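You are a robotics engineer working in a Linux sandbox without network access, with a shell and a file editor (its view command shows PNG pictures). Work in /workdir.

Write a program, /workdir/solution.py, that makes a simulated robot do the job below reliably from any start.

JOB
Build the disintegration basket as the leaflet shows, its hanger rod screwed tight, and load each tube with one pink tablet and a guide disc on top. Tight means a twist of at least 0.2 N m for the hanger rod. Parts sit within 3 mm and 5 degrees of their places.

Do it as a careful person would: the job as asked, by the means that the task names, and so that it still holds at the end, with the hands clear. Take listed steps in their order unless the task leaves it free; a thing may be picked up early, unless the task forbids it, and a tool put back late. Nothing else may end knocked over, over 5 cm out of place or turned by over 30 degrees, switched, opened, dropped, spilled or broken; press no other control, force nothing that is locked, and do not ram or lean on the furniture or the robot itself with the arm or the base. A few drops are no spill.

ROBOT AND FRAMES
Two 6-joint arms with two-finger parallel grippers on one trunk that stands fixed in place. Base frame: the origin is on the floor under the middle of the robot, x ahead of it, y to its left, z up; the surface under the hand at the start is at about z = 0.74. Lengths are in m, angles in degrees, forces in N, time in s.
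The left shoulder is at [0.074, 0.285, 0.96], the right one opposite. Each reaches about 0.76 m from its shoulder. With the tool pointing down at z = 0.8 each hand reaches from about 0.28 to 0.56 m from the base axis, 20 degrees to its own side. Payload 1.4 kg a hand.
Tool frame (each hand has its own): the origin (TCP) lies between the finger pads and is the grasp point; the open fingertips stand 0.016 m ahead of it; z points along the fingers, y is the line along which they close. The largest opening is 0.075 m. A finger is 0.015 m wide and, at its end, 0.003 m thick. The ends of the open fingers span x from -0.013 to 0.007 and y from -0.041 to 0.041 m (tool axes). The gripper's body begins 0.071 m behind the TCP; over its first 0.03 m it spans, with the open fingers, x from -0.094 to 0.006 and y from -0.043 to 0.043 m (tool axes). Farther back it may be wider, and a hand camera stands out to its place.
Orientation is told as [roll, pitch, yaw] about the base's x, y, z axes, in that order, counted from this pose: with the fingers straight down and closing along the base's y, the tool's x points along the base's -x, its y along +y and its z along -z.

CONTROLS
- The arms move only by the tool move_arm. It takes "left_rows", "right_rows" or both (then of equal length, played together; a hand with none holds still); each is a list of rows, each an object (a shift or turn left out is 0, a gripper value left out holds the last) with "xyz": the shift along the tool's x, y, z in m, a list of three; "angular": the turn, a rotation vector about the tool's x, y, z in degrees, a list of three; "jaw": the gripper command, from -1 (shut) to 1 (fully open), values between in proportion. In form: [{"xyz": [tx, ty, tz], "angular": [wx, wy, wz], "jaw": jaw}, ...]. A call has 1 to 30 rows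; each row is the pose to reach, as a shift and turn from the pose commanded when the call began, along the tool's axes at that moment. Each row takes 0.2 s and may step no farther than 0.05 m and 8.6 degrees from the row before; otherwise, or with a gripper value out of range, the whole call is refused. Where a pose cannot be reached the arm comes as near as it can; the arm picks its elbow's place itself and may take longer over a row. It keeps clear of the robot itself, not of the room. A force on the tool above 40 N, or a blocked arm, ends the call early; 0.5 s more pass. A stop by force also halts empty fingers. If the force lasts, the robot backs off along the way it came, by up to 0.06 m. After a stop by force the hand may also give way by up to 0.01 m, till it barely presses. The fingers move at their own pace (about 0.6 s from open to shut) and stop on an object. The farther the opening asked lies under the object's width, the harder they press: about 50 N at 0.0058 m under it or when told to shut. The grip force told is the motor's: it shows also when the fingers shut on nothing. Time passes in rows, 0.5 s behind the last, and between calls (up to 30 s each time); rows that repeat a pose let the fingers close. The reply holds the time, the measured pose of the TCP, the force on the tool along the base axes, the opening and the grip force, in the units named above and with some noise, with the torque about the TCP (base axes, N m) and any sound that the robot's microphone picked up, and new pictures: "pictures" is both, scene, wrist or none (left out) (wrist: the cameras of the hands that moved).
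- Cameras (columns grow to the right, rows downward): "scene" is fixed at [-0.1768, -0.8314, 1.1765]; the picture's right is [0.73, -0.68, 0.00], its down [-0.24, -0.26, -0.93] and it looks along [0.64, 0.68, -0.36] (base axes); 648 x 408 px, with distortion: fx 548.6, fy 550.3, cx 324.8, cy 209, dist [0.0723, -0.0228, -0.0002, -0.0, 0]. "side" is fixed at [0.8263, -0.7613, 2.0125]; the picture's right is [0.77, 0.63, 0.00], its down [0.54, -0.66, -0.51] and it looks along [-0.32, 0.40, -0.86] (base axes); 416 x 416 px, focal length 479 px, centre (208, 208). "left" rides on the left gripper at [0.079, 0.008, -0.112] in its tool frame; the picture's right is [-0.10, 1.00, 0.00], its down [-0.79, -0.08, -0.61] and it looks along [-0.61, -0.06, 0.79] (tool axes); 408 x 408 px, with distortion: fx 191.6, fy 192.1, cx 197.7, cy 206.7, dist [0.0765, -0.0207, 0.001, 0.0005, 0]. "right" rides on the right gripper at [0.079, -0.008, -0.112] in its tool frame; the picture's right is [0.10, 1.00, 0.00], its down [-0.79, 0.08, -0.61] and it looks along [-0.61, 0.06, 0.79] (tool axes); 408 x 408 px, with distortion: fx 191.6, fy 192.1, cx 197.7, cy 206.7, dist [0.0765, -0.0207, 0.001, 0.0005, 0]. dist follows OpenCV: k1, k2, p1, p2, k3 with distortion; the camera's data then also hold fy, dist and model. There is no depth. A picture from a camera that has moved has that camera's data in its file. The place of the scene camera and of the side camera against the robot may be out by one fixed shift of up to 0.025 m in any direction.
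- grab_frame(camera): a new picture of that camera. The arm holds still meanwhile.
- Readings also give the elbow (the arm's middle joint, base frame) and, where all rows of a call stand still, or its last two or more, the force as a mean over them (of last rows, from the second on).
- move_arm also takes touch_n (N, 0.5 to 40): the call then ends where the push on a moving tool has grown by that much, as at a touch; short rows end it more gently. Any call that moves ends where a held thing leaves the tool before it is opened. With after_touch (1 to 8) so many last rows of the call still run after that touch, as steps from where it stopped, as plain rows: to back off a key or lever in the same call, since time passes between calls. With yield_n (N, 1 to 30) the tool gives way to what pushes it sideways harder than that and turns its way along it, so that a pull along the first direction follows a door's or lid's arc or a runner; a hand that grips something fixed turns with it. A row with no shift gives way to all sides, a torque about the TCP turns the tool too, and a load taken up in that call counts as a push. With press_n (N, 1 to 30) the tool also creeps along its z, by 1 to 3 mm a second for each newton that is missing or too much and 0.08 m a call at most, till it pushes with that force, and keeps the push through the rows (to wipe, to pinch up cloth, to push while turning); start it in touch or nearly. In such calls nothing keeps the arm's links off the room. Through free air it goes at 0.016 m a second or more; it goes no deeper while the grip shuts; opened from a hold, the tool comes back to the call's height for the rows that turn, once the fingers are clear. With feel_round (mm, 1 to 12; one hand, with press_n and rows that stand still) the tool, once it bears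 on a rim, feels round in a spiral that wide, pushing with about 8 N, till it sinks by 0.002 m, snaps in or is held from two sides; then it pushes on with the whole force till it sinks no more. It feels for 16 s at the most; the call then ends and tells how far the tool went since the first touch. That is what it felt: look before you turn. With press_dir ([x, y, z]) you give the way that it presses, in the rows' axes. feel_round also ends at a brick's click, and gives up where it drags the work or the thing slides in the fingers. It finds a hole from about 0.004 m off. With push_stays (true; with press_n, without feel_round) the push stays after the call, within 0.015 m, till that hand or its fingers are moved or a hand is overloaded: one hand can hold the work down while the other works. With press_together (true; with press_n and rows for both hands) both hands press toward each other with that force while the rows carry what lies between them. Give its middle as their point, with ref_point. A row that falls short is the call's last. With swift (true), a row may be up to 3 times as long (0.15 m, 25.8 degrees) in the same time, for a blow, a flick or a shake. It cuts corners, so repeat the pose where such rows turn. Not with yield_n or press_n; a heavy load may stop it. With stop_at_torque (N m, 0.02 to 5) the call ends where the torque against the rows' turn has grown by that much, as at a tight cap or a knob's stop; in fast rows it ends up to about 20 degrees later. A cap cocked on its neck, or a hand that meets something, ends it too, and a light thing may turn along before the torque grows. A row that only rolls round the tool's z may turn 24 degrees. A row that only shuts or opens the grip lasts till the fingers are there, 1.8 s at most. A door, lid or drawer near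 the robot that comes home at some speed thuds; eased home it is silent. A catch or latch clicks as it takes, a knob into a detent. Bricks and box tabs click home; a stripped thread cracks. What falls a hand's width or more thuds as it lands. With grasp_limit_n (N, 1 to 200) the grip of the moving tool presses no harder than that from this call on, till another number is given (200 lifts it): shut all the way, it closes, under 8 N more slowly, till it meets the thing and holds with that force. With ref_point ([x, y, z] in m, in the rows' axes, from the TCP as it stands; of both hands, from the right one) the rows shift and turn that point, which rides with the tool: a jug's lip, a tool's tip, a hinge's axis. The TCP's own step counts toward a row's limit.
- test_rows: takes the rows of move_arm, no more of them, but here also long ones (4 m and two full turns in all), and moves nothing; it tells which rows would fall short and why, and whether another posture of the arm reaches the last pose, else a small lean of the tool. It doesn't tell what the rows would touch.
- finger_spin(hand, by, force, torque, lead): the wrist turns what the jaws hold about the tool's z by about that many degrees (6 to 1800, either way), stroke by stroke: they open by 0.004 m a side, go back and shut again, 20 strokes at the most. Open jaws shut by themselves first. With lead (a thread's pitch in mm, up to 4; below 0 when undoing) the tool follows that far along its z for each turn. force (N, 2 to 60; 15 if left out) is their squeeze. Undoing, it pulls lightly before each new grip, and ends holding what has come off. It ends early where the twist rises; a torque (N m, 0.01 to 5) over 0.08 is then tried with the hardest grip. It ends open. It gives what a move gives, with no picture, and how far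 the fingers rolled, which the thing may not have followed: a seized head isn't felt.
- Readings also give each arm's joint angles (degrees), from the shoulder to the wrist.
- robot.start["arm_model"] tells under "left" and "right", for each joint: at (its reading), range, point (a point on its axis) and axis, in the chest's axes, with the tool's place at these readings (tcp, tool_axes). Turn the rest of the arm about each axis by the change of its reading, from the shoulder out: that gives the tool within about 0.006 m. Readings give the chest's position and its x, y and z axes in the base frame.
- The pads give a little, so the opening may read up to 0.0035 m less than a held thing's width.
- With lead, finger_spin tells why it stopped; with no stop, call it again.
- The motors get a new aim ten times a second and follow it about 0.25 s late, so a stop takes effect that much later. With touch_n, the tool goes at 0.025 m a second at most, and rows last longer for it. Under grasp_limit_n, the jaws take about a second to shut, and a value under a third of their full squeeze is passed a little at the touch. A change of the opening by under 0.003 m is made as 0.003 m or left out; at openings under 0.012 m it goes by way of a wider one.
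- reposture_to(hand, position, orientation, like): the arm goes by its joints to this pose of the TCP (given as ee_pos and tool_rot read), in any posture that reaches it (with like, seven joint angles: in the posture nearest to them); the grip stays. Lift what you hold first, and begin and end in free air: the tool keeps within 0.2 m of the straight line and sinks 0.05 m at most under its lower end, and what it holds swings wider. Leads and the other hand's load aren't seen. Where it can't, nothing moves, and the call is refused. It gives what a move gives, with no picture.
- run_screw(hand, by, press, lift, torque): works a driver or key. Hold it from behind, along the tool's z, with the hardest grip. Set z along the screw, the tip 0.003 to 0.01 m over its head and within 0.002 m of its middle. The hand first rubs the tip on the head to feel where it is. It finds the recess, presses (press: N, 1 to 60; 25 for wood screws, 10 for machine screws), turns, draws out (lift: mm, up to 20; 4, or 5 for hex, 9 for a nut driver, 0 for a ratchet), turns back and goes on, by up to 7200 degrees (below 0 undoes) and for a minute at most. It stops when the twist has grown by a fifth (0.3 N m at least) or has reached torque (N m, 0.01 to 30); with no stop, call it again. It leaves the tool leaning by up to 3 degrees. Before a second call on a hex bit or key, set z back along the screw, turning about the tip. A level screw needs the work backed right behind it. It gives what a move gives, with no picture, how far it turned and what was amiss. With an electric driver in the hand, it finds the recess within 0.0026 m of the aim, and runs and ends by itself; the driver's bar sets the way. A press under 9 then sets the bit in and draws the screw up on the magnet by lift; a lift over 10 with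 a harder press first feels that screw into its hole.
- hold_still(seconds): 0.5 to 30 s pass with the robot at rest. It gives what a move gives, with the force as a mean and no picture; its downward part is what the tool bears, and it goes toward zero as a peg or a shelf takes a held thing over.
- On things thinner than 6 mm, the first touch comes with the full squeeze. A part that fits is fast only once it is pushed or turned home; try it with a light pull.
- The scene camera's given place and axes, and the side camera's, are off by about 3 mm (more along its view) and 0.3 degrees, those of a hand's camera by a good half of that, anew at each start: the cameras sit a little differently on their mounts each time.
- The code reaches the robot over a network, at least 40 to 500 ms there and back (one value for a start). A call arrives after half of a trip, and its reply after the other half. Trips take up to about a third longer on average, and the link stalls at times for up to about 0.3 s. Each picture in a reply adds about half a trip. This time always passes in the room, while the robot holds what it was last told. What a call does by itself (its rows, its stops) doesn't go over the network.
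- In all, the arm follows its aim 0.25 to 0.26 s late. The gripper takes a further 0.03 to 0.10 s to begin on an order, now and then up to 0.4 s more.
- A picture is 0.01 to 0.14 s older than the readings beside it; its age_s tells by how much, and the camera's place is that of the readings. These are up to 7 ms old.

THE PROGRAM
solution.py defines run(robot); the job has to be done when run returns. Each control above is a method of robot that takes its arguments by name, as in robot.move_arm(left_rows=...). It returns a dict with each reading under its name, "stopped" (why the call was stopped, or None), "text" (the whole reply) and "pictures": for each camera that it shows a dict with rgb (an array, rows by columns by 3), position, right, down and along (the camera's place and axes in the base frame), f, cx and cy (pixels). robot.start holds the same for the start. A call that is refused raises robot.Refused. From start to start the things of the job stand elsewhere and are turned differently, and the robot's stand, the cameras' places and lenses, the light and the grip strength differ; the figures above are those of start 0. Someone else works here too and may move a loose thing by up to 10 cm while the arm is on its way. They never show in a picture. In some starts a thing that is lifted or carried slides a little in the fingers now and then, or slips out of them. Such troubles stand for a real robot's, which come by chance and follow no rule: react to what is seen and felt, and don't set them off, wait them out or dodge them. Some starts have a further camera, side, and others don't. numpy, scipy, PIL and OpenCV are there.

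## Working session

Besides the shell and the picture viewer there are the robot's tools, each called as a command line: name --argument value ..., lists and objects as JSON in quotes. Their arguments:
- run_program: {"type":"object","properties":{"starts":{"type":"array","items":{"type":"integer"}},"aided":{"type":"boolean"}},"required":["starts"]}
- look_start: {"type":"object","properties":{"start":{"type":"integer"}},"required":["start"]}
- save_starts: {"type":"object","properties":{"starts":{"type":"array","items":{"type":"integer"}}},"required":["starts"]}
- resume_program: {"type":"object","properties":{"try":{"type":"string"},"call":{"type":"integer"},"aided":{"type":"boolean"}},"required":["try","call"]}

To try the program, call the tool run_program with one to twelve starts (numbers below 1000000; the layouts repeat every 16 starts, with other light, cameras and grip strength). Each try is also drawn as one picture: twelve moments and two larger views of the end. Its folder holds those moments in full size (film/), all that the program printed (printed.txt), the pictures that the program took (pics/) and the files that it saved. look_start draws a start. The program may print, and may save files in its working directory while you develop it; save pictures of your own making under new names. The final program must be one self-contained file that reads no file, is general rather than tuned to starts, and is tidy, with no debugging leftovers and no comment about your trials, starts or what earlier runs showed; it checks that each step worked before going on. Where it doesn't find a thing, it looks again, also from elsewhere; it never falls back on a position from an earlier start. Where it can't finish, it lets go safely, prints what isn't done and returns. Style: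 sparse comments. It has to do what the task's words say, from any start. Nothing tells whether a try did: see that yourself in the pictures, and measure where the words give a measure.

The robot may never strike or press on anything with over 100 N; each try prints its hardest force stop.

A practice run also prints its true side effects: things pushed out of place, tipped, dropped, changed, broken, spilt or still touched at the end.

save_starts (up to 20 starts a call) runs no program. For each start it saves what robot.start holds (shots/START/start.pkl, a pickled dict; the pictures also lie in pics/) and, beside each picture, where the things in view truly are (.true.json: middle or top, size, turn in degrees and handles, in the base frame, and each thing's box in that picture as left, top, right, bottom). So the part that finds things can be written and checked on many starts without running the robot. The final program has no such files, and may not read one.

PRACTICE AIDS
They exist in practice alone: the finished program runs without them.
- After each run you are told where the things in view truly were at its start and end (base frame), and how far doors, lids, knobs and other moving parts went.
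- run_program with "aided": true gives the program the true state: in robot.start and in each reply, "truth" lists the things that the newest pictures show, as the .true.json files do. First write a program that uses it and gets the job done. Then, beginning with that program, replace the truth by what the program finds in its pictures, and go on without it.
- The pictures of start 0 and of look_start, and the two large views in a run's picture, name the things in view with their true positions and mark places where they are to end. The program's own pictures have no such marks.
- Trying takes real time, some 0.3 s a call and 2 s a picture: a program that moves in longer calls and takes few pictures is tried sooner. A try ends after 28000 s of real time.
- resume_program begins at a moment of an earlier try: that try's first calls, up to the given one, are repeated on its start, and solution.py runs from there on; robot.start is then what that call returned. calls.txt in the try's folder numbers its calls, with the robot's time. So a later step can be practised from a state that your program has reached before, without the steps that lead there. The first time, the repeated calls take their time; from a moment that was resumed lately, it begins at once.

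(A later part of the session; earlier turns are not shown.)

```bash
cd /workdir && cat src/p6_plan.py src/p7_site.py
```

```text
# ---------------------------------------------------------------- what stands on the bench

class Solid:
    """A box about its middle, or a cylinder along its z. One that does not bear only marks room to keep out of."""

    def __init__(self, pose, size, is_round=False, bears=True):
        self.pose, self.half, self.is_round, self.bears = pose, np.array(size) / 2, is_round, bears

    def distance(self, points):
        local = abs((points - self.pose[:3, 3]) @ self.pose[:3, :3])
        x, y, z = local[..., 0] - self.half[0], local[..., 1] - self.half[1], local[..., 2] - self.half[2]
        if self.is_round:
            x, y = np.hypot(local[..., 0], local[..., 1]) - self.half[0], -1.
        outside = np.sqrt(np.maximum(x, 0) ** 2 + np.maximum(y, 0) ** 2 + np.maximum(z, 0) ** 2)
        return outside + np.minimum(np.maximum(np.maximum(x, y), z), 0)


def block(foot, length, width, height, bears=True):
    return Solid(foot @ shift(z=height / 2), (length, width, height), bears=bears)


def post(foot, radius, height):
    return Solid(foot @ shift(z=height / 2), (2 * radius, 2 * radius, height), True)


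def clearance(solids, tools, balls, far=0.03):
    """For each tool pose, the smallest gap (up to far) between balls that ride on it and the bench or the solids."""
    points = carry(tools, balls[:, :3])
    gap = np.minimum((points[..., 2] - balls[:, 3]).min(-1) - TABLE, far)
    for group in np.array_split(np.argsort(balls[:, 2]), min(4, len(balls))):
        middle = balls[group, :3].mean(0)
        bound = (norm(balls[group, :3] - middle) + balls[group, 3]).max()
        middles = carry(tools, middle[None])[..., 0, :]
        for solid in solids:
            near = solid.distance(middles) < bound + gap
            if near.any():
                gap[near] = np.minimum(gap[near], (solid.distance(points[near][:, group]) - balls[group, 3]).min(-1))
    return gap


def sight_room(solids, place, toward):
    """How widely the line of sight that leaves a place in some direction passes the solids."""
    line = place + unit(toward)[..., None, :] * np.arange(0.025, 0.09, 0.008)[:, None]
    return np.minimum.reduce([solid.distance(line).min(-1) for solid in solids])


def grip(lean, height, ahead=0., deep=9 * MM):
    """The tool in a thing's frame: the point (ahead, deep) of the fingers lies on the thing's axis at this height."""
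    return shift(z=height) @ facing(0, lean * DEG) @ shift(-ahead, 0, -deep)


def tip_grip(lean, lowest):
    """A grip with the lowest corner of the fingers at a given height, and near the thing's axis."""
    tool = grip(lean, 0, min(lean / 6, 4) * MM, 14 * MM)
    return shift(z=lowest - carry(tool, FINGER)[:, 2].min()) @ tool


class Kind:
    """A kind of part: its cylinders (radius, bottom, top), how it looks, and the grips that suit it, each with a cost."""

    def __init__(self, name, parts, width, shape, grips, spins=24, reversible=True, lift=0.035, touch=0., squeeze=25):
        self.name, self.parts, self.width, self.shape = name, parts, width, shape
        self.lift, self.touch, self.squeeze = lift, touch, squeeze
        self.apart = 0.05 if not reversible else 0.85 * width
        self.bottom, self.top = min(low for _, low, _ in parts), max(high for _, _, high in parts)
        self.grips, self.grip_costs = map(np.array, zip(*grips))
        self.turns = rot(Z, np.arange(spins) * 2 * np.pi / spins)
        if reversible:
            self.turns = np.vstack([self.turns, rot(X, np.pi) @ self.turns])
        rings = [circle((0, 0, z), radius, 8 + 10 * (radius > 0.02), np.zeros(3))[0] for radius, low, high in parts
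                 for z in np.linspace(low, high, int((high - low) / 0.02) + 2)]
        self.balls = np.pad(np.vstack(rings), ((0, 0), (0, 1)))

    def solids(self, pose):
        return [post(pose @ shift(z=low), radius, high - low) for radius, low, high in self.parts]


LEANS = range(0, 61, 5)
TUBE = Kind('tube', [(TUBE_R, -TUBE_LEN / 2, TUBE_LEN / 2)], 2 * TUBE_R, tube_shape,
            [(grip(lean, TUBE_LEN / 2 - depth * MM), cost) for lean in range(-70, 76, 5)
             for depth, cost in ((2, 1.5), (12, 0), (26, 0.3)) if lean > 0 or lean % 10 == 0], spins=36)
LID = Kind('top plate', [(PLATE_R, -LID_THICK, 0), (HUB_R, 0, HUB_HEIGHT)], 2 * HUB_R, lid_shape,
           [(rot(Z, spin * DEG) @ tip_grip(lean, 2.5 * MM), 0) for lean in LEANS for spin in range(0, 60, 10)],
           spins=6, reversible=False)
ROD = Kind('rod', [(ROD_R, -ROD_LEN, KNOB_HEIGHT + BUTTON_HEIGHT), (KNOB_R, 0, KNOB_HEIGHT)], 2 * KNOB_R, rod_shape,
           [(grip(lean, 9 * MM), 0) for lean in LEANS], spins=36, reversible=False, lift=0.05, squeeze=50)
TABLET = Kind('tablet', [(TABLET_R, -TABLET_THICK / 2, TABLET_THICK / 2)], 2 * TABLET_R, tablet_shape,
              [(tip_grip(lean, -1.7 * MM), 0) for lean in LEANS], spins=36, touch=6 * MM)
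DISC = Kind('disc', [(DISC_R, -DISC_THICK / 2, DISC_THICK / 2)], 2 * DISC_R, disc_shape,
            [(tip_grip(lean, 0.5 * MM), lean / 12) for lean in LEANS], spins=36, squeeze=40)


class Thing:
    def __init__(self, kind, pose, merit=1.):
        self.kind, self.pose, self.merit = kind, pose, merit
        self.in_lee = None  # whether the basket, once it stands, puts it out of easy reach

    @property
    def place(self):
        return self.pose[:3, 3]

    @property
    def solids(self):
        return self.kind.solids(self.pose)


def furniture(plan, base, things):
    """The stand, the racks, the leaflet and other blocks on the bench."""
    foot = base @ shift(z=TABLE - PLATE_Z)
    solids = [block(foot, 0.14, 0.14, 0.012), block(foot, 0.112, 0.112, 0.019), post(foot, PLATE_R, PLATE_Z - TABLE),
              post(base, 0.004, 0.016)]
    for pose, length, width in itertools.islice(plan.patches(plan.fuse(lambda view: np.float32(is_blue(view.colour)), TABLE + 0.008) > 0.5, 0.04), 1):
        solids += [block(pose, length, width, 0.008), block(pose, length - 0.045, width - 0.045, 0.015, False)]
    discs = [thing.place for thing in things if thing.kind is DISC]
    rack = find_disc_rack(plan, discs)
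    if rack is not None:
        rail = RAIL_OFFSET * np.sign(sum(np.sign((disc - rack[:3, 3]) @ rack[:3, 1]) for disc in discs) + 0.5)
        solids += [block(rack, *DISC_RACK), block(rack @ shift(y=rail), DISC_RACK[0], 0.017, 0.014),
                   block(rack @ shift(y=-rail), DISC_RACK[0], 0.012, 0.014)]
    leaflet = find_leaflet_foot(plan)
    if leaflet is not None:
        solids.append(block(leaflet @ rot(Y, 28 * DEG) @ shift(0.1, 0, -0.01), 0.2, 0.45, 0.32, False))
    places = plan.point(*np.indices(plan.shape), TABLE)
    dark = cv2.morphologyEx(np.uint8(plan.fuse('grey', TABLE + 0.004) < 0.76), cv2.MORPH_CLOSE, np.ones((7, 7))) > 0
    dark &= (np.minimum.reduce([solid.distance(places) for solid in solids]) > 0.03) & (abs(carry(inv(foot), places)[..., 0]) < 0.19)
    blocks = [block(pose, length, width, 0.1, False) for pose, length, width in plan.patches(dark, 0.04) if max(length, width) > 0.11]
    solids += [solid for solid in blocks if all(solid.distance(thing.place) > 0 for thing in things)]
    return solids


# ---------------------------------------------------------------- planning

BODY = [block(shift(-0.02), 0.32, 0.44, 1.4), block(shift(), 0.325, 0.87, 0.92),
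        *(post(shift(0.06, y), 0.075, 1.01) for y in (-0.3, 0.3))]
FOREARM_BALLS = np.array([[0, 0, -z, 0.04] for z in (0, 0.05, 0.1)])


def stretch_cost(q):
    """High where the elbow is nearly straight, and the arm follows its aim badly."""
    return (20 * DEG / (q[..., 2] - ELBOW_BEND)) ** 1.5


class Goal:
    """Where a thing is to be taken or let go; the hand comes straight down to it from rise above.
    After failures, other postures are preferred."""

    def __init__(self, kind, pose, solids, rise, gape, sight_cost=0, failures=0):
        self.kind, self.pose, self.solids, self.rise, self.gape = kind, pose, solids, rise, gape
        self.sight_cost = sight_cost
        self.whim, self.taste = min(2 * failures, 4), np.random.default_rng(failures).normal(0, 1.5, 6)
        self.tables = {}

    def judge(self, arm, tools):
        """The cost of each tool pose: infinite where it is out of reach or something is in the way."""
        costs = np.full(len(tools), np.inf)
        q, q_above = arm.solve(tools), arm.solve(shift(z=self.rise) @ tools)
        which = np.flatnonzero(~np.isnan(q + q_above).any(-1))
        hand = hand_balls(self.kind.width + self.gape)
        solids = self.solids + BODY
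        which = which[clearance(solids + self.kind.solids(self.pose), tools[which], hand, 0.001) > 0.5 * MM]
        lifts = shift(z=np.r_[0.006, np.arange(0.025, self.rise + 0.015, 0.025)])
        gap = clearance(solids, lifts[:, None] @ tools[which], hand, 0.012).min(0)
        body_gap = clearance(solids, lifts[:, None] @ tools[which], PALM, 0.025).min(0)
        body_gap = np.minimum(body_gap, clearance(self.solids, arm.root @ link_frames(q[which])[1], FOREARM_BALLS))
        q, stretch = q[which], np.maximum(stretch_cost(q), stretch_cost(q_above))[which]
        eye = (tools[which] @ arm.mount)[:, :3, 3] - self.pose[:3, 3]
        cost = (0.008 / np.maximum(gap, 1e-4) + 0.02 / np.maximum(body_gap, 1e-4) + stretch
                + (abs(q[:, 4:]) / [1.3, 1.7]).sum(1) ** 2 + 2 * np.maximum(0.5 - unit(eye)[:, 2], 0) / 0.3)
        cost += self.sight_cost * np.clip(1.5 - 2.5 * sight_room(solids, self.pose[:3, 3], eye) / self.kind.width, 0, 1)
        cost += self.whim * np.cos(q @ self.taste) ** 2
        costs[which] = np.where((gap > 1 * MM) & (body_gap > 4 * MM), cost, np.inf)
        return costs

    def options(self, arm, grips):
        """For each grip, the lowest cost and the tool pose that has it."""
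        tools = self.pose @ self.kind.turns[None] @ grips[:, None]
        costs = self.judge(arm, tools.reshape(-1, 4, 4)).reshape(tools.shape[:2])
        return costs.min(1), tools[np.arange(len(grips)), costs.argmin(1)]

    def table(self, arm):
        if arm not in self.tables:
            self.tables[arm] = self.options(arm, self.kind.grips)
        return self.tables[arm]


def best_leg(arms, start, end):
    """The best way to carry a thing from one goal to another in one grip."""
    legs = []
    for arm in arms:
        (there, picks), (back, places) = start.table(arm), end.table(arm)
        costs = there + back + start.kind.grip_costs
        k = costs.argmin()
        legs.append(SimpleNamespace(cost=costs[k], arm=arm, pick=picks[k], place=places[k], end=end))
    return min(legs, key=lambda leg: leg.cost)


def first_leg(arms, start, end, rests):
    """The first leg of the cheapest journey, which may set the thing down once or twice to take it anew."""
    best = best_leg(arms, start, end)
    cost, stop_cost = best.cost, 6
    if cost > 14:
        firsts = [leg for leg in (best_leg(arms, start, rest) for rest in rests) if leg.cost < np.inf]
        lasts = [(best_leg(arms, rest, end).cost, rest) for rest in rests]
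        for leg in firsts:
            onward = min(last + (0 if rest is leg.end else stop_cost + best_leg(arms, leg.end, rest).cost)
                         for last, rest in lasts)
            if leg.cost + stop_cost + onward < cost:
                best, cost = leg, leg.cost + stop_cost + onward
    return best if cost < np.inf else None


def odd_leg(arms, start, rests, random):
    """The best leg to a rest among many grips that lie a little beside the usual ones, if there is any."""
    beside = random.uniform([-3 * MM, 0, -4.5 * MM, 0, -3 * DEG, 0], [3 * MM, 0, 0, 0, 3 * DEG, 0], (2500, 6))
    grips = rot(Z, random.uniform(0, 10 * DEG, len(beside))) @ random.choice(start.kind.grips, len(beside)) @ twist(beside)
    legs = []
    for arm in arms:
        there, picks = start.options(arm, grips)
        there += norm(beside[:, :3]) / MM
        best = np.argsort(there)[:20]
        for rest in rests:
            back, places = rest.options(arm, grips[best])
            legs += [SimpleNamespace(cost=there[k] + cost, arm=arm, pick=picks[k], place=place, end=rest)
                     for k, cost, place in zip(best, back, places) if there[k] + cost < np.inf]
    return min(legs, key=lambda leg: leg.cost, default=None)


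def free_spots(arms, solids, base, count=4):
    """Open places on the bench in easy reach of an arm."""
    u, v = grid(np.arange(-0.18, 0.1, 0.015), np.arange(-0.45, 0.45, 0.015))
    places = carry(base, np.c_[u, v, 0 * u + TABLE - PLATE_Z])
    room = np.minimum.reduce([solid.distance(places) for solid in solids + BODY])
    reach = np.array([norm((places - arm.root[:3, 3])[:, :2]) for arm in arms])
    merit = np.minimum(room, 0.08) - 0.4 * np.maximum(abs(reach - 0.38).min(0) - 0.05, 0) - 0.03 * reach.max(0)
    spots = []
    for k in np.argsort(-merit):
        if len(spots) < count and room[k] > 0.03 and all(norm(places[k] - spot) > 0.09 for spot in spots):
            spots.append(places[k])
    return spots


def rests_for(kind, spots, solids):
    """Ways to set a thing down for a new grip."""
    height = -kind.bottom
    poses = [at(spot) @ shift(z=height + drop) for spot in spots for drop in ((0, 0.009) if height < 0.006 else (0,))]
    if kind is TUBE:
        poses += [lying(spot + [0, 0, TUBE_R], turn * DEG) for spot in spots for turn in range(0, 180, 30)]
    return [Goal(kind, pose, solids, kind.lift, 0.01) for pose in poses if kind is not ROD
            and min(solid.distance(carry(pose, kind.balls[:, :3])).min() for solid in solids) > 0.012]


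# ---------------------------------------------------------------- the workplace

PARK = (-30, 0.2, 1.0, 0)
SURVEY = [(-15, 0.26, 0.98, 0), (12, 0.26, 0.98, 0), (42, 0.26, 0.98, 0),
          (45, 0.44, 0.98, 15), (28, 0.44, 0.98, 15), (10, 0.44, 0.98, 15), (-10, 0.44, 0.98, 15)]
ELSEWHERE = [(0, 0.19, 0.95, -15), (30, 0.19, 0.95, -15), (55, 0.3, 0.98, 0),
             (48, 0.55, 0.97, 32), (34, 0.55, 0.97, 32), (20, 0.55, 0.97, 32), (4, 0.55, 0.97, 32), (-14, 0.55, 0.97, 32)]
OWN_WIDTH = 0.45  # to either side of the stand; what lies farther out is likely somebody else's
FINDERS = {TUBE: find_tubes, LID: find_lid, ROD: find_holder, DISC: find_discs, TABLET: find_tablets}


class Workplace:
    """The arms, and what they have seen of the bench."""

    def __init__(self, robot):
        self.robot = robot
        self.arms = [Arm(robot, side) for side in ('left', 'right')]
        self.active = None
        self.base = None
        self.fixed, self.loose, self.fitted = [], [], []
        self.furniture, self.fences, self.holder = [], [], None
        self.failures = []

    def failures_of(self, kind, place):
        return sum(other is kind and norm((spot - place)[:2]) < 0.012 for other, spot in self.failures)

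    def on_base(self, place):
        return norm((place - self.base[:3, 3])[:2]) < PLATE_R + 5 * MM

    def on_bench(self, place):
        """Whether a place is well behind the front edge of the bench."""
        return (place - self.base[:3, 3]) @ self.base[:3, 0] > -0.2

    def solids(self, but=None):
        return self.fixed + self.fences + [solid for thing in self.loose + self.fitted if thing is not but for solid in thing.solids]

    def other_hand(self, arm):
        return post(at(self.arms[arm is self.arms[0]].tool[:3, 3] - [0, 0, 0.03]), 0.11, 0.4)

    def room(self, arm, joints, solids, opening):
        frames = [arm.root @ frame for frame in link_frames(joints)]
        riding = np.vstack([hand_balls(opening), arm.load])
        return np.minimum(clearance(solids + BODY, frames[3], riding), clearance(solids, frames[1], FOREARM_BALLS))

    def go(self, arm, goal, opening=None, look=False):
        """Takes the arm to these joint angles by the shortest of a few ways that is clear."""
        if np.isnan(goal).any():
            raise Setback('out of reach')
        if self.active not in (None, arm):
            self.park()
        self.active = arm
        solids = self.solids() + [self.other_hand(arm)]
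        last_width = arm.opening if opening is None else opening

        def raised(q):
            above = arm.solve(shift(z=np.array([0.03, 0.06, 0.1])) @ arm.pose(q))
            back = [[q - [0, angle, 0, 0, 0, 0]] for angle in (0.1, 0.2, 0.35, 0.55)]
            return [[]] + [[p] for p in above if not np.isnan(p).any()] + back

        ways = [np.array([arm.joints] + up + down + [goal]) for up in raised(arm.joints) for down in raised(goal)]
        best = None
        for way in sorted(ways, key=lambda way: norm(np.diff(forward(way)[:, :3, 3], axis=0)).sum() + 0.02 * len(way)):
            joints = np.vstack([np.linspace(a, b, int(abs(a - b).max() / 0.025) + 2) for a, b in zip(way, way[1:])])
            gap = np.concatenate([self.room(arm, half, solids, width) for half, width
                                  in zip(np.array_split(joints, 2), (max(arm.opening, last_width), last_width))])
            gone = np.r_[0, np.cumsum(norm(np.diff(forward(joints)[:, :3, 3], axis=0)))]
            wanted = np.minimum(0.025, np.minimum(gap[0] + 0.2 * gone, gap[-1] + 0.2 * (gone[-1] - gone)) - 0.002)
            shortfall = (wanted - gap).max()
            if best is None or shortfall < best[0]:
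                best = shortfall, way
            if shortfall <= 0:
                break
        print('  go', arm.side, len(best[1]), round(best[0], 4), (arm.pose(goal)[:3, 3] * 1e3).round(), (goal / DEG).round())  #D
        if best[0] > 0.015 or gap[-1] < 0:
            raise Setback('no clear way')
        arm.travel(best[1][1:], opening=opening, look=look)
        arm.check()
        return arm.look() if look else None

    def park(self):
        arm, self.active = self.active, None
        self.go(arm, arm.station(*PARK))
        self.active = None

    def survey(self, stations, aside=0):
        views = []
        for arm in sorted(self.arms, key=lambda arm: arm is not self.active):
            for swing, *rest in stations:
                with suppress(Setback):
                    views.append(self.go(arm, arm.station(swing + aside, *rest), 0, look=True))
        return views

    def calibration_poses(self, arm, view, base, count=6):
        """Postures of wide variety, well above the bench, from which the camera sees the base."""
        random = np.random.default_rng(0)
        places = base[:3, 3] + random.uniform([-0.25, -0.2, 0.14], [0.03, 0.2, 0.3], (40000, 3))
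        yaw, lean, roll = random.uniform([-2.5, -1, -0.6], [2.5, 0.6, 0.6], (40000, 3)).T
        tools = at(places) @ rot(Z, yaw) @ rot(Y, lean) @ rot(X, roll) @ DOWN
        q = arm.solve(tools, 6 * DEG)
        seen = carry(inv(tools @ arm.mount), base[None, :3, 3])[:, 0]
        uv = view.image_of(seen) - view.centre
        good = (abs(q[:, 0]) < 1.2) & (norm(seen) < 0.34) & (abs(uv - [0, -105]) < [120, 45]).all(1)
        q, tools = q[good], tools[good]
        behind = block(base @ shift(x=0.28), 0.4, 2, 1)
        q = q[clearance([block(base, 2, 2, 0.12), behind, *BODY, self.other_hand(arm)], tools, hand_balls(0)[::3]) > 0.01]
        chosen = [arm.joints]
        for _ in range(count if len(q) else 0):
            chosen.append(q[norm((q[:, None] - chosen) * [3, 2, 2, 1, 1, 0.6]).min(1).argmax()])
        return sorted(chosen[1:], key=lambda q: q[5])

    def calibrate(self, views):
        """Finds the base and the errors of the arms. Returns the views with those taken on the way."""
        calibration = Calibration(self.arms)

        def add(view):
            fit = spot_base(view)
            if fit:
                calibration.add(view, fit)
            return view

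        for view in views:
            add(view)
        if not calibration.sightings:
            raise Setback('the lower plate was not found')
        calibration.solve()
        base = calibration.base
        self.fixed = [block(base @ shift(z=-0.02), 0.6, 1.4, 0.13), block(base @ shift(x=0.34), 0.3, 0.7, 0.22)]
        for arm in self.arms[::-1]:
            own = next(view for view in views if view.arm is arm)
            for q in self.calibration_poses(arm, own, base):
                with suppress(Setback):
                    views.append(add(self.go(arm, q, look=True)))
        calibration.solve()
        print('calibration', len(calibration.sightings), norm(calibration.misses).round(1), calibration.x[:3], [a.offset / DEG for a in self.arms])  #D
        self.calibration = calibration  #D
        self.base = calibration.base
        for view in views:
            view.update()
        balance_colours(views, self.base)
        return views

    def support(self, pose, kind, reach=0.008):
        """How far up a thing has to go to rest on the bench or the furniture; None if that is more than reach either way."""
        lifts = np.arange(-reach, reach, 0.25 * MM)
        balls = kind.balls * [0.25, 0.25, 1, 1] if is_upright(pose) else kind.balls
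        free = clearance([solid for solid in self.fixed if solid.bears], shift(z=lifts) @ pose, balls) > 0
        return lifts[free.argmax()] if free.any() and not free[0] else None

    def on_support(self, pose, kind, reach=0.008):
        return shift(z=self.support(pose, kind, reach) or 0) @ pose

    def across(self, place):
        return (place - self.base[:3, 3]) @ self.base[:3, 1]

    def merit(self, kind, fit):
        """High for a find that is well seen, lies within the job's part of the bench and rests on something."""
        merit = fit.quality - 3 * max(abs(self.across(fit.place)) - OWN_WIDTH, 0) - self.on_base(fit.place)
        if self.furniture and kind is not ROD:
            merit -= 0.3 * (self.support(fit.pose, kind) is None)
            merit -= 0.5 * any(solid.distance(fit.place) < 4 * MM for solid in self.fixed if solid.half[2] > 0.015)
        return merit

    def likeliest(self, kind, fits, count):
        """The best of the finds, without those that repeat a better one."""
        things = []
        for thing in sorted((Thing(kind, fit.pose, self.merit(kind, fit)) for fit in fits), key=lambda thing: -thing.merit):
            if thing.merit > 0.15 and all(norm((thing.place - other.place)[:2]) > kind.apart for other in things):
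                things.append(thing)
        return sorted(things, key=lambda thing: 0.1 * self.failures_of(kind, thing.place) - thing.merit)[:count]

    def take_stock(self, views, wanted, furnish):
        """Finds so many loose things of each kind, and if asked also the furniture. Tells whether all were well seen."""
        plan = Plan(views, self.base, -0.27, 0.36, 0.64)
        fits = {kind: FINDERS[kind](plan) for kind, count in wanted.items() if count}
        if furnish:
            self.furniture = []
            things = [thing for kind in fits for thing in self.likeliest(kind, fits[kind], wanted[kind])]
            self.furniture = furniture(plan, self.base, things)
        if ROD in fits and (furnish or self.holder is None or self.failures_of(ROD, self.holder.place)):
            self.holder = next(iter(self.likeliest(ROD, fits[ROD], 1)), self.holder)
        self.fixed = self.furniture + ([Solid(self.holder.pose, HOLDER)] if self.holder else [])
        things = [thing for kind in fits if kind is not ROD for thing in self.likeliest(kind, fits[kind], wanted[kind])]
        for thing in things:
            thing.pose = self.on_support(thing.pose, thing.kind)
        if wanted[ROD] and self.holder:
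            things.append(Thing(ROD, at([*self.holder.place[:2], TABLE + 0.005 + ROD_LEN]), self.holder.merit))
        for kind in fits:  #D
            print(kind.name, [(round(float(f.merit), 2), *(f.place * 1e3).round().astype(int).tolist()) for f in self.likeliest(kind, fits[kind], wanted[kind] + 2)])  #D
        self.loose = [thing for thing in self.loose if self.on_base(thing.place)] + things
        edges = [side * max([OWN_WIDTH + 0.02] + [side * self.across(thing.place) + 0.07 for thing in things]) for side in (-1, 1)]
        self.fences = [block(self.base @ shift(0.1, edge + 0.3 * np.sign(edge), TABLE - PLATE_Z), 0.5, 0.6, 0.12) for edge in edges]
        return all(self.in_sight(kind) >= count for kind, count in wanted.items())

    def in_sight(self, kind):
        return sum(thing.kind is kind and thing.merit > 0.35 for thing in self.loose)

    def look_round(self, wanted, views=()):
        """Takes stock of the bench, and looks again from elsewhere if something is missing."""
        furnish, aside = bool(views), 7 * np.sin(2.4 * len(self.failures))
        views = list(views) or self.survey(SURVEY, aside)
        if not self.take_stock(views, wanted, furnish):
            self.take_stock(views + self.survey(ELSEWHERE, aside), wanted, furnish)
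```

```bash
cd /workdir && cat src/p8_hand.py src/z_run.py src/dev.py; cat s.sh g.sh build.py sub.py
```

```text
# ---------------------------------------------------------------- taking and setting down

GAPE = 10 * MM
SLIDES = [shift(x * MM, 0, z * MM + 0.01) @ rot(Y, turn * DEG) @ shift(z=-0.01)
          for x, z, turn in itertools.product(range(-8, 9, 4), range(-4, 13, 4), (-8, 0, 8))]
PECKS = [radius * MM * np.array([np.cos(2.4 * k), np.sin(2.4 * k), 0]) for k, radius in enumerate([0, 0, *np.linspace(1, 3, 14)])]


def turned_like(pose, model):
    """The pose, spun about its own z to lie as near as it can to the model."""
    return pose @ rot(Z, bearing((inv(pose) @ model)[:3, 0]))


class Hands(Workplace):
    def sight(self, thing, views, across=4):
        """Measures a thing that rests on the bench anew."""
        level = inv(thing.pose) @ at(thing.place)
        spin = 4 if thing.kind is LID or not is_upright(thing.pose) else 0.01
        fit = Fit(views, thing.kind.shape, thing.pose, slack_about(level, slack(across, 1, 0.3, spin)), (6, 4, 3, 2, 1.5))
        print('  sight', thing.kind.name, round(fit.quality, 2), fit.count, (fit.place - thing.place) * 1e3)  #D
        if fit.quality < (0.2 if thing.kind is ROD else 0.3):
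            self.loose.remove(thing)
            raise Setback(f'the {thing.kind.name} is not where it was')
        thing.pose = fit.pose

    def pick(self, thing, leg):
        arm, kind = leg.arm, thing.kind
        grasp = inv(thing.pose) @ leg.pick
        self.robot.tag = 'hover'  #D
        views = [self.go(arm, arm.solve(shift(z=kind.lift) @ leg.pick), kind.width + GAPE, look=True)]
        self.sight(thing, views)
        tool = self.on_support(thing.pose, kind) @ grasp
        arm.descend(tool, (0.024, 0.014, 0.007))
        level = self.feel_top(arm, tool, (tool @ inv(grasp))[2, 3] + DISC_THICK / 2) if kind is DISC and is_upright(thing.pose) else None
        self.robot.tag = 'at'  #D
        self.sight(thing, views * (level is None) + [arm.look()], 2)
        tool = thing.pose @ grasp
        if level is None:
            arm.settle(shift(z=0.007) @ tool, MM, 3)
            arm.descend(tool, (0.004, 0.002))
            arm.push(tool, shift(z=-kind.touch) @ tool)
        else:
            tool[2, 3] = level
            arm.descend(tool, (0.007, 0.003, 0))
            arm.settle(tool, MM, 4, 0.7 * MM)
        print('  tips', (carry(arm.tool, FINGER)[:, 2].min() - thing.place[2] - kind.bottom) * 1e3, arm.miss(tool)[:3] * 1e3)  #D
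        arm.look()  #D
        arm.jaws(0, 6, grasp_limit_n=kind.squeeze)
        print('  width', arm.opening, arm.reply[arm.side + '_finger_force'])  #D
        hold = inv(arm.tool) @ thing.pose
        if not self.grips(arm, kind):
            arm.jaws(kind.width + GAPE)
            arm.rise(kind.lift)
            raise Setback(f'the {kind.name} was missed')
        self.loose.remove(thing)
        arm.held, arm.hold = thing, shift(y=-hold[1, 3]) @ hold
        arm.descend(tool, [h for h in (0.008, 0.016, 0.028, 0.04) if kind is ROD])
        arm.rise(kind.lift - (arm.tool - tool)[2, 3])

    def awkwardness(self, kind, pose, solids):
        """The cost of the best grip on a thing."""
        goal = Goal(kind, pose, solids, kind.lift, GAPE)
        return min((goal.table(arm)[0] + kind.grip_costs).min() for arm in self.arms)

    def plan_drag(self, thing, solids):
        """The arm, the pose of its shut fingers and the move that best bring a thing to where it can be gripped.
        A flat thing is drawn by its top, a lying tube is raked from behind."""
        kind, random = thing.kind, np.random.default_rng(len(self.failures))
        if is_upright(thing.pose):
            ways = [(way, [0, 0, kind.top]) for way in circle((0, 0, 0), 1, 16, 0)[0] if kind not in (TUBE, ROD)]
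        else:
            along = unit(thing.pose[:3, 2] * [1, 1, 0])
            ways = [(way, [0, 0, 4 * MM] - behind * way) for line, behind in ((along, 0.052), (np.cross(along, [0, 0, 1]), 0.026))
                    for way in (line, -line)]
        yaw, lean, roll = random.uniform([-np.pi, 0, -np.pi], [np.pi, 60 * DEG, np.pi], (12000, 3)).T
        turns = facing(yaw, lean) @ rot(Z, roll)
        tips = carry(turns, hand_balls(0)[hand_balls(0)[:, 2] > 15 * MM, :3])
        turns = at(-tips[np.arange(len(tips)), tips[..., 2].argmin(1)]) @ turns
        options = []
        for (way, touch), arm in itertools.product(ways, self.arms):
            tools = at(thing.place + touch) @ turns
            tools = tools[arm.reaches(tools)][:500]
            costs = np.zeros(len(tools))
            for length in np.arange(0, 0.091, 0.015):
                pose, raised = at(length * way) @ thing.pose, at(length * way + [0, 0, 1.5 * MM])
                if length and (clearance(solids + BODY, raised @ thing.pose[None], kind.balls)[0] < MM or not self.on_bench(pose[:3, 3])):
                    break
                costs = np.maximum(costs, Goal(kind, pose, solids, 0.03, -kind.width).judge(arm, raised @ tools))
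                if not np.isfinite(costs).any():
                    break
                if length > 0.02:
                    options.append((costs.min() + 40 * length, arm, tools[costs.argmin()], length * way))
        best = (np.inf,)
        for cost, arm, tool, move in sorted(options, key=lambda option: option[0]):
            if cost + 3 < best[0]:
                farther = norm((thing.place + move - arm.root[:3, 3])[:2]) - norm((thing.place - arm.root[:3, 3])[:2])
                cost += min(self.awkwardness(kind, at(move) @ thing.pose, solids), 40 + 200 * farther)
                best = min(best, (cost, arm, tool, move), key=lambda option: option[0])
        print('DRAG', kind.name, thing.place * 1e3, len(options), best[0], best[1:] and (best[1].side, best[3] * 1e3, best[1].solve(best[2]) / DEG, round(np.arccos(-best[2][2, 2]) / DEG)))  #D
        return best[1:]

    def drag(self, thing, arm, tool, move):
        before = thing.place
        self.robot.tag = 'drag'  #D
        self.sight(thing, [self.go(arm, arm.solve(shift(z=0.03) @ tool), 0, look=True)])
        tool = at((thing.place - before) * [1, 1, 0]) @ tool
        arm.descend(tool, (0.02, 0.014, 0.01))
        arm.settle(shift(z=0.009) @ tool, MM, 3)
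        arm.sink(shift(z=0.009) @ tool, np.arange(2, 14 if is_upright(thing.pose) else 10, 2) * MM, 2.5 * MM)
        print('  down', arm.miss(tool)[:3] * 1e3); arm.look()  #D
        press, high = (arm.pressing(3 * MM), arm.miss(tool)[2]) if is_upright(thing.pose) else (np.eye(4), 0)
        arm.push(*[at(way * unit(move)) @ shift(z=high * max(1 - way / 0.015, 0)) @ press @ tool for way in np.arange(0, norm(move) + MM, 0.003)])
        print('  dragged', arm.miss(at(move) @ tool)[:3] * 1e3); arm.look()  #D
        thing.pose = at(move) @ thing.pose
        arm.rise(0.03)

    @staticmethod
    def feel_top(arm, tool, top):
        """Touches a flat top with shut fingers. Returns the height of the tool, put right by what that top is out."""
        touching = shift(z=top - carry(tool, FINGER)[:, 2].min()) @ tool
        opening = arm.opening
        arm.creep(shift(z=7 * MM) @ touching)
        arm.jaws(0)
        arm.push(touching, arm.pressing(3.5 * MM) @ shift(z=-2.5 * MM) @ touching)
        error = arm.miss(touching)[2] + 0.4 * MM
        print('  top', error * 1e3)  #D
        arm.push(shift(z=10 * MM) @ touching)
        arm.jaws(opening)
        return tool[2, 3] + error

    @staticmethod
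    def grips(arm, kind):
        return -4.5 * MM < arm.opening - kind.width < 2 * MM

    def see_load(self, arm, view):
        """Measures how the thing lies in the fingers."""
        kind = arm.held.kind
        if not self.grips(arm, kind):
            raise Setback(f'the {kind.name} slipped out')
        place = (view.tool @ arm.hold)[:3, 3]
        if kind in (TABLET, DISC) and sight_room(self.solids(), place, view.eye - place) < 0.3 * kind.width:
            return
        room = slack_about(inv(arm.hold) @ shift(z=0.01), np.r_[np.array([1, 0.5, 1]) * MM, np.array([0.7, 3, 0.7]) * DEG])
        if kind is DISC:
            pose, clearness = match_bores(view, view.tool @ arm.hold, room)
            pose = turned_like(pose, view.tool @ arm.hold)
            seen = clearness > 0.06
        else:
            fit = Fit([view], kind.shape, view.tool @ arm.hold, room)
            if kind is not TABLET:
                slid = max((Fit([view], kind.shape, view.tool @ slide @ arm.hold, room) for slide in SLIDES), key=lambda fit: fit.count)
                slid = Fit([view], kind.shape, slid.pose, room)
                print('  slid', fit.count, slid.count, (inv(view.tool) @ slid.pose - arm.hold)[:3, 3] * 1e3, untwist(inv(view.tool) @ slid.pose @ inv(arm.hold))[3:] / DEG)  #D
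                fit = slid if slid.count > 1.25 * fit.count + 5 else fit
            pose, seen = fit.pose, fit.count > 12
            clearness = fit.count, fit.quality  #D
        hold = inv(view.tool) @ pose
        print('  load', np.round(clearness, 2), (hold - arm.hold)[:3, 3] * 1e3, untwist(hold @ inv(arm.hold))[3:] / DEG)  #D
        if seen:
            arm.hold = hold

    def let_go(self, arm, gape, rise=0.035):
        thing = arm.held
        thing.pose = arm.tool @ arm.hold
        arm.jaws(thing.kind.width + gape, 4)
        arm.held = None
        arm.take_lead()
        arm.rise(rise)
        return thing

    def bring(self, leg):
        """Carries the held thing to high over its seat. Returns its pose in the seat, spun as the grip has it."""
        arm, end = leg.arm, leg.end
        pose = min(end.pose @ end.kind.turns, key=lambda turn: norm(untwist(inv(turn) @ leg.place @ arm.hold)[3:]))
        if end.kind is not LID:
            pose = turned_like(pose, leg.place @ arm.hold)
        self.robot.tag = 'gate'  #D
        self.go(arm, arm.solve(shift(z=end.rise) @ pose @ inv(arm.hold), 0), look=True)
        return pose

    def line_up(self, leg, pose, see_seat, over, within=0.8 * MM):
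        """Looks and corrects until the held thing hangs so far over its seat. Returns the tool pose that puts it home."""
        arm = leg.arm
        for _ in range(5):
            view = arm.look()
            self.robot.tag = 'low'  #D
            self.see_load(arm, view)
            tool = see_seat(view) @ pose @ inv(arm.hold)
            turned = norm(untwist(inv(leg.place) @ tool)[3:5]) > 5 * DEG
            if turned and leg.end.judge(arm, (pose @ inv(arm.hold))[None])[0] == np.inf:
                raise Setback(f'the {arm.held.kind.name} has turned in the fingers')
            miss = arm.miss(over @ tool)
            if norm(miss[:2]) < within and abs(miss[2]) < 2.5 * MM:
                break
            if miss[2] > 6 * MM:
                arm.descend(over @ tool, [h for h in (0.05, 0.02, 0.009, 0.004, 0) if h < miss[2] - 0.002])
            arm.settle(over @ tool, 0.75 * within)
        return tool

    def enter(self, leg, see_seat, entry, depth):
        """Lowers the held thing into a seat whose mouth it meets at this height over its place. Where it lands on the rim,
        it is lifted, seen anew and tried a little to one side. Returns the tool pose that puts it home."""
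        arm, pose = leg.arm, self.bring(leg)
        for aside in PECKS:
            tool = self.line_up(leg, pose, see_seat, at(aside) @ shift(z=entry + 3.5 * MM))
            mouth = at(aside) @ shift(z=entry) @ tool
            arm.sink(mouth, np.arange(MM, depth + 4 * MM, 2 * MM), 5 * MM)
            print('  enter', aside * 1e3, arm.miss(mouth)[:3] * 1e3)  #D
            if arm.miss(mouth)[2] < -0.6 * depth:
                return tool
            self.robot.tag = 'rim'; arm.look()  #D
            arm.creep(shift(z=14 * MM) @ mouth, shift(z=3.5 * MM) @ mouth)
        raise Setback(f'the {arm.held.kind.name} does not go in')


def run(robot):
    job = Job(robot)
    try:
        job.work()
    except (Setback, robot.Refused) as setback:
        print('Stopped:', setback)
    job.finish()
    print('Not done: ' + '; '.join(job.undone()) if job.undone() else 'The basket is built and loaded.')


# ================================================================ development only
import pickle as _pickle, time as _time, traceback as _tb, io as _io, base64 as _b64, sys as _sys
np.set_printoptions(precision=2, suppress=True, linewidth=200)
_print = print
RESUME = None


class Halt(Exception):
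    pass


def print(*a, **k):
    if 'file' in k: return _print(*a, **k)
    with open('dbg.txt', 'a') as f: _print(*a, file=f, **k)


class _P(_pickle.Pickler):
    def persistent_id(s, o):
        if isinstance(o, Logged): return 'robot'
        if isinstance(o, dict) and 'stopped' in o and 'text' in o: return 'reply'
        if isinstance(o, (type, Kind)):
            return next((n for n, v in globals().items() if v is o and n != 'SimpleNamespace'), None)


def undump(data, robot):
    u = _pickle.Unpickler(_io.BytesIO(data))
    u.persistent_load = lambda n: robot if n == 'robot' else robot.start if n == 'reply' else globals()[n]
    return u.load()


class Logged:
    def __init__(s, robot, first=0):
        s._r = robot; s.start = robot.start; s.Refused = robot.Refused; s.log = [('start', {}, robot.start)]; s.tag = ''; s.first = first

    def __getattr__(s, name):
        def call(**kw):
            rep = getattr(s._r, name)(**kw)
            s.log.append((name, dict(kw, tag=s.tag), dict(rep)))
            return rep
        return call

    @property
    def n(s): return s.first + len(s.log) - 1

    def dump(s, job):
        with open(f'st{s.n}.pkl', 'wb') as f: _P(f).dump(job)
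        print('DUMP', s.n)

    def save(s, **extra):
        _pickle.dump(dict(log=s.log, first=s.first, **extra), open('log.pkl', 'wb'))


def main(job):
    job.work()
    job.finish()
    _print('undone', job.undone())


def run(robot):
    robot = Logged(robot, RESUME[0] if RESUME else 0)
    job = undump(_b64.b64decode(RESUME[1]), robot) if RESUME else Job(robot)
    try:
        main(job)
    except Halt:
        pass
    except Exception:
        _tb.print_exc(file=_sys.stdout)
    robot.dump(job)
    robot.save()
#!/bin/bash
# s.sh run [pattern]: short log
grep -E "${2:-^[A-Z][A-Z]|^[a-z]}" runs/$1/dbg.txt | grep -v "^DUMP" | cut -c1-${3:-170}
#!/bin/bash
# g.sh run [from-regex]: compact debug log
sed 's/ \+/ /g' runs/$1/dbg.txt | awk -v p="${2:-.}" '$0~p{on=1} on{ if ($1=="glide") {sub(/\] lead.*/,"]"); print substr($0,1,60)} else print substr($0,1,120)}'
import sys,glob,re,base64
# build.py final | dev [x_name] [run:call]
parts=sorted(glob.glob('src/p[0-9]*.py'))
final=sys.argv[1]=='final'
extra=['src/z_run.py'] if final else ['src/dev.py']+['src/'+a+'.py' for a in sys.argv[1:] if a.startswith('x_')]
s=''.join(open(f).read() for f in parts+extra)
if final: s=''.join(l for l in s.splitlines(True) if not l.rstrip().endswith('#D'))
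for a in sys.argv[1:]:
    if ':' in a:
        r,c=a.split(':');f=glob.glob(f'runs/{r}*/st{c}.pkl')[-1]
        s+=f'\nRESUME = ({c}, {base64.b64encode(open(f,"rb").read())!r})\n'
open('solution.py','w').write(s)
compile(s,'solution.py','exec')
def sub(f,a,b):
    f=f if '/' in f else __import__('glob').glob(f'/workdir/src/{f}*.py')[0]
    s=open(f).read();assert s.count(a)>=1,(f,a);open(f,'w').write(s.replace(a,b))
def between(f,a,b,new):
    f=f if '/' in f else __import__('glob').glob(f'/workdir/src/{f}*.py')[0]
    s=open(f).read();i=s.index(a);j=s.index(b,i) if b else len(s);open(f,'w').write(s[:i]+new+s[j:])
```

```bash
cd /workdir && ls runs | tail -8; ./s.sh 032_start37 '^[A-Z][A-Z]|seated|stud|snug|top plate|enter|DOWN|  rod' 130 | awk '/^LID|^TOP PLATE/{on=1} on' | head -90; cat runs/032_start37/printed.txt | head -30; cat t36.py t54.py off.py
```

```text
029_start32
030_start48
030_start49
030_start51
030_start54
031_start49
032_start36
032_start37
TOP PLATE 0 [469.73 267.59 749.06] ('left', 4.3, True, 35, 35) call 673
  sight top plate 0.92 181 [-0.62  0.66  0.45]
  sight top plate 0.88 310 [ 0.58 -0.23 -0.67]
  enter [0. 0. 0.] [ 0.93  0.58 -5.62]
  seated 0.88 [-1.13 -0.55 -1.07  0.14 -0.03 -0.27]
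ROD 0 [ 652.58 -272.6   830.  ] ('right', 5.0, True, 35, 35) call 702
  top plate 0.74 152 [-0.83 -0.34  0.3 ] [-0.11 -0.1   0.02]
  top plate 0.76 148 [-0.34 -1.08  0.25] [-0.09 -0.02 -0.38]
  top plate 0.75 146 [-0.97  0.09  0.13] [-0.12 -0.07 -0.2 ]
  top plate 0.76 149 [-0.79 -0.52  0.3 ] [-0.09 -0.09 -0.34]
  top plate 0.78 147 [-0.53 -0.61  0.23] [-0.08 -0.07 -0.33]
  enter [0. 0. 0.] [ -0.18  -0.56 -10.14]
  stud [ 2.14  0.34 16.98] 13.3
  rod 0.38 56 [ 0.59  0.61 -0.29] [0.37 0.3  0.  ]
  top plate 0.81 161 [-0.85 -0.18 -0.68] [ 0.03  0.01 -0.15]
STROKE 0 18 0.025 [-0.05, 0.02, 0.08]
STROKE 1 18 0.025 [-0.09, 0.04, 0.04]
STROKE 2 18 0.025 [-0.09, -0.03, 0.06]
STROKE 3 18 0.025 [0.12, -0.17, 0.03]
STROKE 4 18 0.025 [-0.07, -0.01, 0.07]
  snug 5 [-0.09, 0.16, 0.36]
  snug 6 [-0.07, -0.04, 0.1]
  snug 7 [-0.04, 0.03, 0.11]
  snug 8 [-0.19, 0.06, 0.12]
  snug 9 [-0.1, -0.01, 0.15]
  snug 10 [-0.03, 0.0, 0.3]
  snug 11 [0.11, -0.05, 0.33]
  snug 12 [0.11, -0.03, 0.5]
STROKE 5 12 0.025 [0.11, -0.03, 0.5]
TABLET 2 [ 406.14 -365.82  743.18] ('right', 4.3, True, 30, 30) call 811
  top plate 0.43 84 [0.38 0.43 1.96] [ 0.21  0.15 -0.73]
  top plate 0.35 55 [0.3  1.49 0.91] [ 0.1  -0.04  0.4 ]
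  top plate 0.37 45 [0.71 0.24 0.79] [ 0.19 -0.07  0.6 ]
  DOWN 0.21 0.01 [-1.13  1.24 96.29] [('tablet', 0.763)]
SETBACK the tablet has missed its tube call 835
  top plate 0.47 34 [0.45 0.34 1.23] [ 0.05 -0.02  0.6 ]
  DOWN 0.07 0.01 [-2.61 -0.42 98.28] []
  top plate 0.42 36 [0.61 0.04 0.93] [ 0.09 -0.06  1.03]
  DOWN 0.08 0.01 [-2.28  0.52 93.38] []
  top plate 0.26 29 [0.47 0.11 0.21] [ 0.03 -0.03  0.4 ]
  DOWN 0.17 0.02 [-1.86  0.4  89.16] [('tablet', 0.763)]
  top plate 0.42 90 [ 0.99 -0.37  1.61] [ 0.15 -0.03 -1.2 ]
  DOWN 0.06 0.1 [ -0.45   1.39 161.59] []
  top plate 0.36 74 [ 0.42 -0.41  1.21] [ 0.02  0.04 -1.29]
  DOWN 0.08 0.02 [ -2.38   1.8  162.05] []
  top plate 0.35 40 [0.66 0.26 1.72] [0.04 0.1  0.17]
  DOWN 0.07 0.02 [ -0.99   1.57 115.52] []
TABLET 1 [ 394.97 -164.56  743.11] ('left', 4.8, True, 30, 30) call 876
SETBACK the tablet was missed call 892
  top plate 0.43 35 [ 0.06  0.23 -0.15] [-0.1  -0.08  0.04]
  DOWN 0.06 0.35 [ 2.35  2.11 95.99] []
  top plate 0.39 69 [ 0.03 -0.44  1.83] [-0.01 -0.1   0.14]
  DOWN 0.05 0.37 [  4.34   2.02 150.08] []
  top plate 0.45 97 [ 0.09 -0.21  1.17] [-0.04 -0.11  0.58]
  DOWN 0.3 0.01 [  2.42   3.25 157.04] [('tablet', 0.763)]
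  top plate 0.35 60 [ 0.65 -0.53  1.29] [-0.13 -0.01 -0.6 ]
  DOWN 0.02 0.01 [  2.97   2.29 120.97] []
  top plate 0.21 21 [ 1.03 -0.14 -0.42] [-0.15 -0.05  0.06]
  DOWN 0.04 0.01 [  2.61   4.96 107.1 ] []
  top plate 0.41 25 [ 0.29 -0.28  0.62] [ 0.02 -0.02  0.52]
  DOWN 0.06 0.01 [  3.11   1.34 102.38] []
TABLET 3 [ 349.21 -413.    743.2 ] ('right', 5.0, True, 30, 30) call 931
  top plate 0.41 82 [ 0.46 -0.18  1.66] [0.1  0.13 0.65]
  top plate 0.36 57 [1.15 0.95 0.73] [ 0.17  0.36 -1.19]
  top plate 0.47 39 [0.77 0.2  0.99] [-0.12  0.04 -0.47]
  DOWN 0.43 0.01 [-0.03  3.29 93.02] []
TABLET 1 [ 371.38 -235.78  743.02] ('right', 5.1, True, 30, 30) call 957
  top plate 0.41 83 [0.55 0.53 1.55] [0.27 0.2  0.19]
  top plate 0.33 55 [ 0.96 -0.08  1.03] [0.12 0.33 0.05]
  top plate 0.43 40 [0.68 0.48 1.07] [0.04 0.   1.45]
  DOWN 0.4 0.02 [-1.68  1.25 95.93] [('tablet', 0.763)]
TABLET 5 [ 370.15 -475.24  743.24] ('right', 5.3, True, 30, 30) call 978
  top plate 0.36 71 [ 0.28 -0.03  1.46] [ 0.16 -0.11 -0.84]
  top plate 0.4 74 [ 0.29 -0.61  2.03] [ 0.23  0.18 -0.19]
  top plate 0.49 46 [0.76 0.02 1.13] [0.01 0.07 0.56]
  DOWN 0.51 0.02 [ -1.15   2.26 104.62] [('tablet', 0.847)]
TABLET 0 [ 393.5  -165.32  743.21] ('right', 5.8, True, 30, 30) call 1003
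SETBACK the tablet is not where it was call 1009
TABLET 0 [ 390.99 -163.53  743.22] ('right', 5.8, True, 30, 30) call 1025
SETBACK the tablet is not where it was call 1027
TABLET 0 [ 392.64 -165.33  743.18] ('right', 6.6, True, 35, 35) call 1043
DRAG tablet [ 392.64 -165.33  743.18] 126 4.708236332740563 ('right', array([-5.85, 29.42,  0.  ]), array([ 22.71,  29.05, 122.81,
FETCH tablet [ 392.64 -165.33  743.18] None call 1043
TABLET 0 [ 389.97 -158.7   743.07] ('right', 5.8, True, 30, 30) call 1073
SETBACK the tablet was missed call 1086
TABLET 0 [ 389.91 -158.23  743.2 ] ('right', 6.2, True, 30, 30) call 1102
SETBACK the tablet was missed call 1116
TABLET 0 [ 397.45 -159.74  743.11] ('right', 5.9, True, 30, 30) call 1132
SETBACK the tablet was missed call 1146
TABLET 0 [ 715.3  -256.64  743.13] None call 1162
undone ['2 x tablet to be put in', '6 x disc to be put in']
import sys
exec(open('off.py').read())
# t36 run from to name: truth per call, compact
d=_pickle.load(open(glob.glob(f'/workdir/runs/{sys.argv[1]}*/log.pkl')[-1],'rb'));last=None
for i,(n,kw,rep) in enumerate(d['log']):
    c=i+d['first']
    if not int(sys.argv[2])<=c<=int(sys.argv[3]): continue
    s=' '.join(f"{t['name'].split()[-1]}({t['centre'][0]*1e3:.0f},{t['centre'][1]*1e3:.0f},{t['centre'][2]*1e3:.0f};{t.get('tilt')})" for t in rep.get('truth',[]) if any(k in t['name'] for k in sys.argv[4:]))
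    side='left' if 'left_rows' in kw else 'right'
    if s!=last: print(c,kw.get('tag'),np.array(rep.get(side+'_ee_pos',[0]))*1e3,s);last=s
import sys
exec(open('off.py').read())
# t54 run from to kind: truth of the thing nearest the TCP
d=_pickle.load(open(glob.glob(f'/workdir/runs/{sys.argv[1]}*/log.pkl')[-1],'rb'));last=None
for i,(n,kw,rep) in enumerate(d['log']):
    c=i+d['first']
    if not int(sys.argv[2])<=c<=int(sys.argv[3]) or n!='move_arm': continue
    side='left' if 'left_rows' in kw else 'right';p=np.array(rep[side+'_ee_pos'])
    s=''
    for k in sys.argv[4:]:
        T=[t for t in rep.get('truth',[]) if k in t['name']]
        if T:
            t=min(T,key=lambda t:norm(t['centre']-p));s+=f" {k}({t['centre'][0]*1e3:.0f},{t['centre'][1]*1e3:.0f},{t['centre'][2]*1e3:.0f};{t.get('tilt')})"
    print(c,kw.get('tag'),(p*1e3).round(1),np.round(rep[side+'_wrist_force']),round(rep[side+'_width']*1e3,1),s,(rep.get('stopped') or '')[:60])
import glob,sys,os,json
exec(''.join(open(f).read() for f in sorted(glob.glob('/workdir/src/p[0-9]*.py'))+['/workdir/src/dev.py']));print=_print
def load(run):
    d=_pickle.load(open(glob.glob(f'/workdir/runs/{run}/log.pkl')[-1],'rb'));L=d['log']
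    class R: start=L[0][2]
    arms=[Arm(R,s) for s in('left','right')];V=[]
    for i,(name,kw,rep) in enumerate(L):
        for a in arms:
            if a.side+'_width' in rep: a.take(rep)
            if i and a.side in (rep.get('pictures') or {}):
                v=View(a,rep['pictures'][a.side]);v.tag=kw.get('tag');v.i=i;v.rep=rep;V.append(v)
    return arms,V,d
def truth(d):
    T={}
    for name,kw,rep in d['log']:
        for t in rep.get('truth',[]): T[(t['name'],tuple(np.round(t['centre'],2)))]=t
    return list(T.values())
def save(f,im): cv2.imwrite(f,np.clip(im,0,255).astype(np.uint8)[...,::-1] if im.ndim==3 else np.clip(im,0,255).astype(np.uint8))
def tile(ims,cols):
    ims=list(ims)+[ims[0]*0]*(-len(ims)%cols)
    return np.vstack([np.hstack(ims[k:k+cols]) for k in range(0,len(ims),cols)])
def calibrated(run):
    arms,V,d=load(run);C=Calibration(arms)
    for v in V:
        f=spot_base(v)
        if f:C.add(v,f)
    C.solve()
    for v in V:v.update()
    return arms,V,d,C
def lay(k):
    """calibrated survey of layout k; truth in my frame"""
    run=f'00[67]_start{k+16}';arms,V,d=load(run);c=_pickle.load(open('/workdir/v/cal16.pkl','rb'))[k];C=Calibration(arms);C.x=c['x']
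    for arm,*e in zip(arms,*C.errors(C.x)): arm.root,arm.offset,arm.mount=e
    for v in V:v.update()
    g=inv(_pickle.load(open('/workdir/v/gauge.pkl','rb'))[run])
    T=[dict(t,p=carry(g,np.array([t['centre']]))[0]) for t in c['truth']]
    return arms,V,C,T
_lay=lay
def lay(k):
    arms,V,C,T=_lay(k)
    balance_colours(V,C.base)
    return arms,V,C,T
def state(run,call=None):
    fs=glob.glob(f'/workdir/runs/{run}*/st*.pkl');f=max(fs,key=lambda f:int(f.split('/st')[-1][:-4])) if call is None else [f for f in fs if f.endswith(f'/st{call}.pkl')][-1]
    class R: start={}
    return undump(open(f,'rb').read(),R)
def replay(run):
    """job at the end, and the views of the run with its calibration"""
    job=state(run);d=_pickle.load(open(glob.glob(f'/workdir/runs/{run}*/log.pkl')[-1],'rb'));V=[]
    for i,(name,kw,rep) in enumerate(d['log']):
        for a in job.arms:
            if a.side+'_width' in rep: a.take(rep)
            rows=kw.get(a.side+'_rows')
            if rows and kw.get('pictures'): a.slack=0.
            if i and a.side in (rep.get('pictures') or {}):
                v=View(a,rep['pictures'][a.side]);v.tag=kw.get('tag');v.i=i+d.get('first',0);v.rep=rep;V.append(v)
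    return job,V,d
def crop(v,p,size=(96,96),S=5,gain=1.3,fits=()):
    u=v.pixel(np.array(p)[None])[0].round();w,h=size
    im=cv2.resize(cv2.getRectSubPix(v.rgb,size,(float(u[0])+.5,float(u[1])+.5)),None,fx=S,fy=S,interpolation=cv2.INTER_CUBIC)*gain
    for (shape,T),c in zip(fits,[(255,0,0),(255,255,0),(0,255,0),(255,0,255)]):
        for pts in shape(carry(inv(T),v.eye[None])[0]).values():
            for q in (v.pixel(carry(T,pts[0]))-u+[w/2-1,h/2-1]+.5)*S: cv2.circle(im,tuple(q.round().astype(int).tolist()),1,c,-1)
    cv2.putText(im,f'{getattr(v,"i","")} {getattr(v,"tag","")}',(3,14),0,.5,(255,255,0),1)
    return im
def surveyed(run):
    """job with the first stock-taking's views"""
    job,V,d=replay(run)
    n=min(int(f.split('/st')[-1][:-4]) for f in glob.glob(f'/workdir/runs/{run}*/st*.pkl'))
    return state(run,n),[v for v in V if v.i<=n],d
def lazy(run):
    """job, log and a generator of views"""
    job=state(run);d=_pickle.load(open(glob.glob(f'/workdir/runs/{run}*/log.pkl')[-1],'rb'))
    def gen(lo=0,hi=1e9,tags=None):
        for i,(name,kw,rep) in enumerate(d['log']):
            for a in job.arms:
                if a.side+'_width' in rep: a.take(rep)
                if kw.get(a.side+'_rows') and kw.get('pictures'): a.slack=0.
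                c=i+d.get('first',0)
                if i and a.side in (rep.get('pictures') or {}) and lo<=c<=hi and (tags is None or kw.get('tag') in tags):
                    v=View(a,rep['pictures'][a.side]);v.tag=kw.get('tag');v.i=c;v.rep=rep;yield v
    return job,gen,d
```

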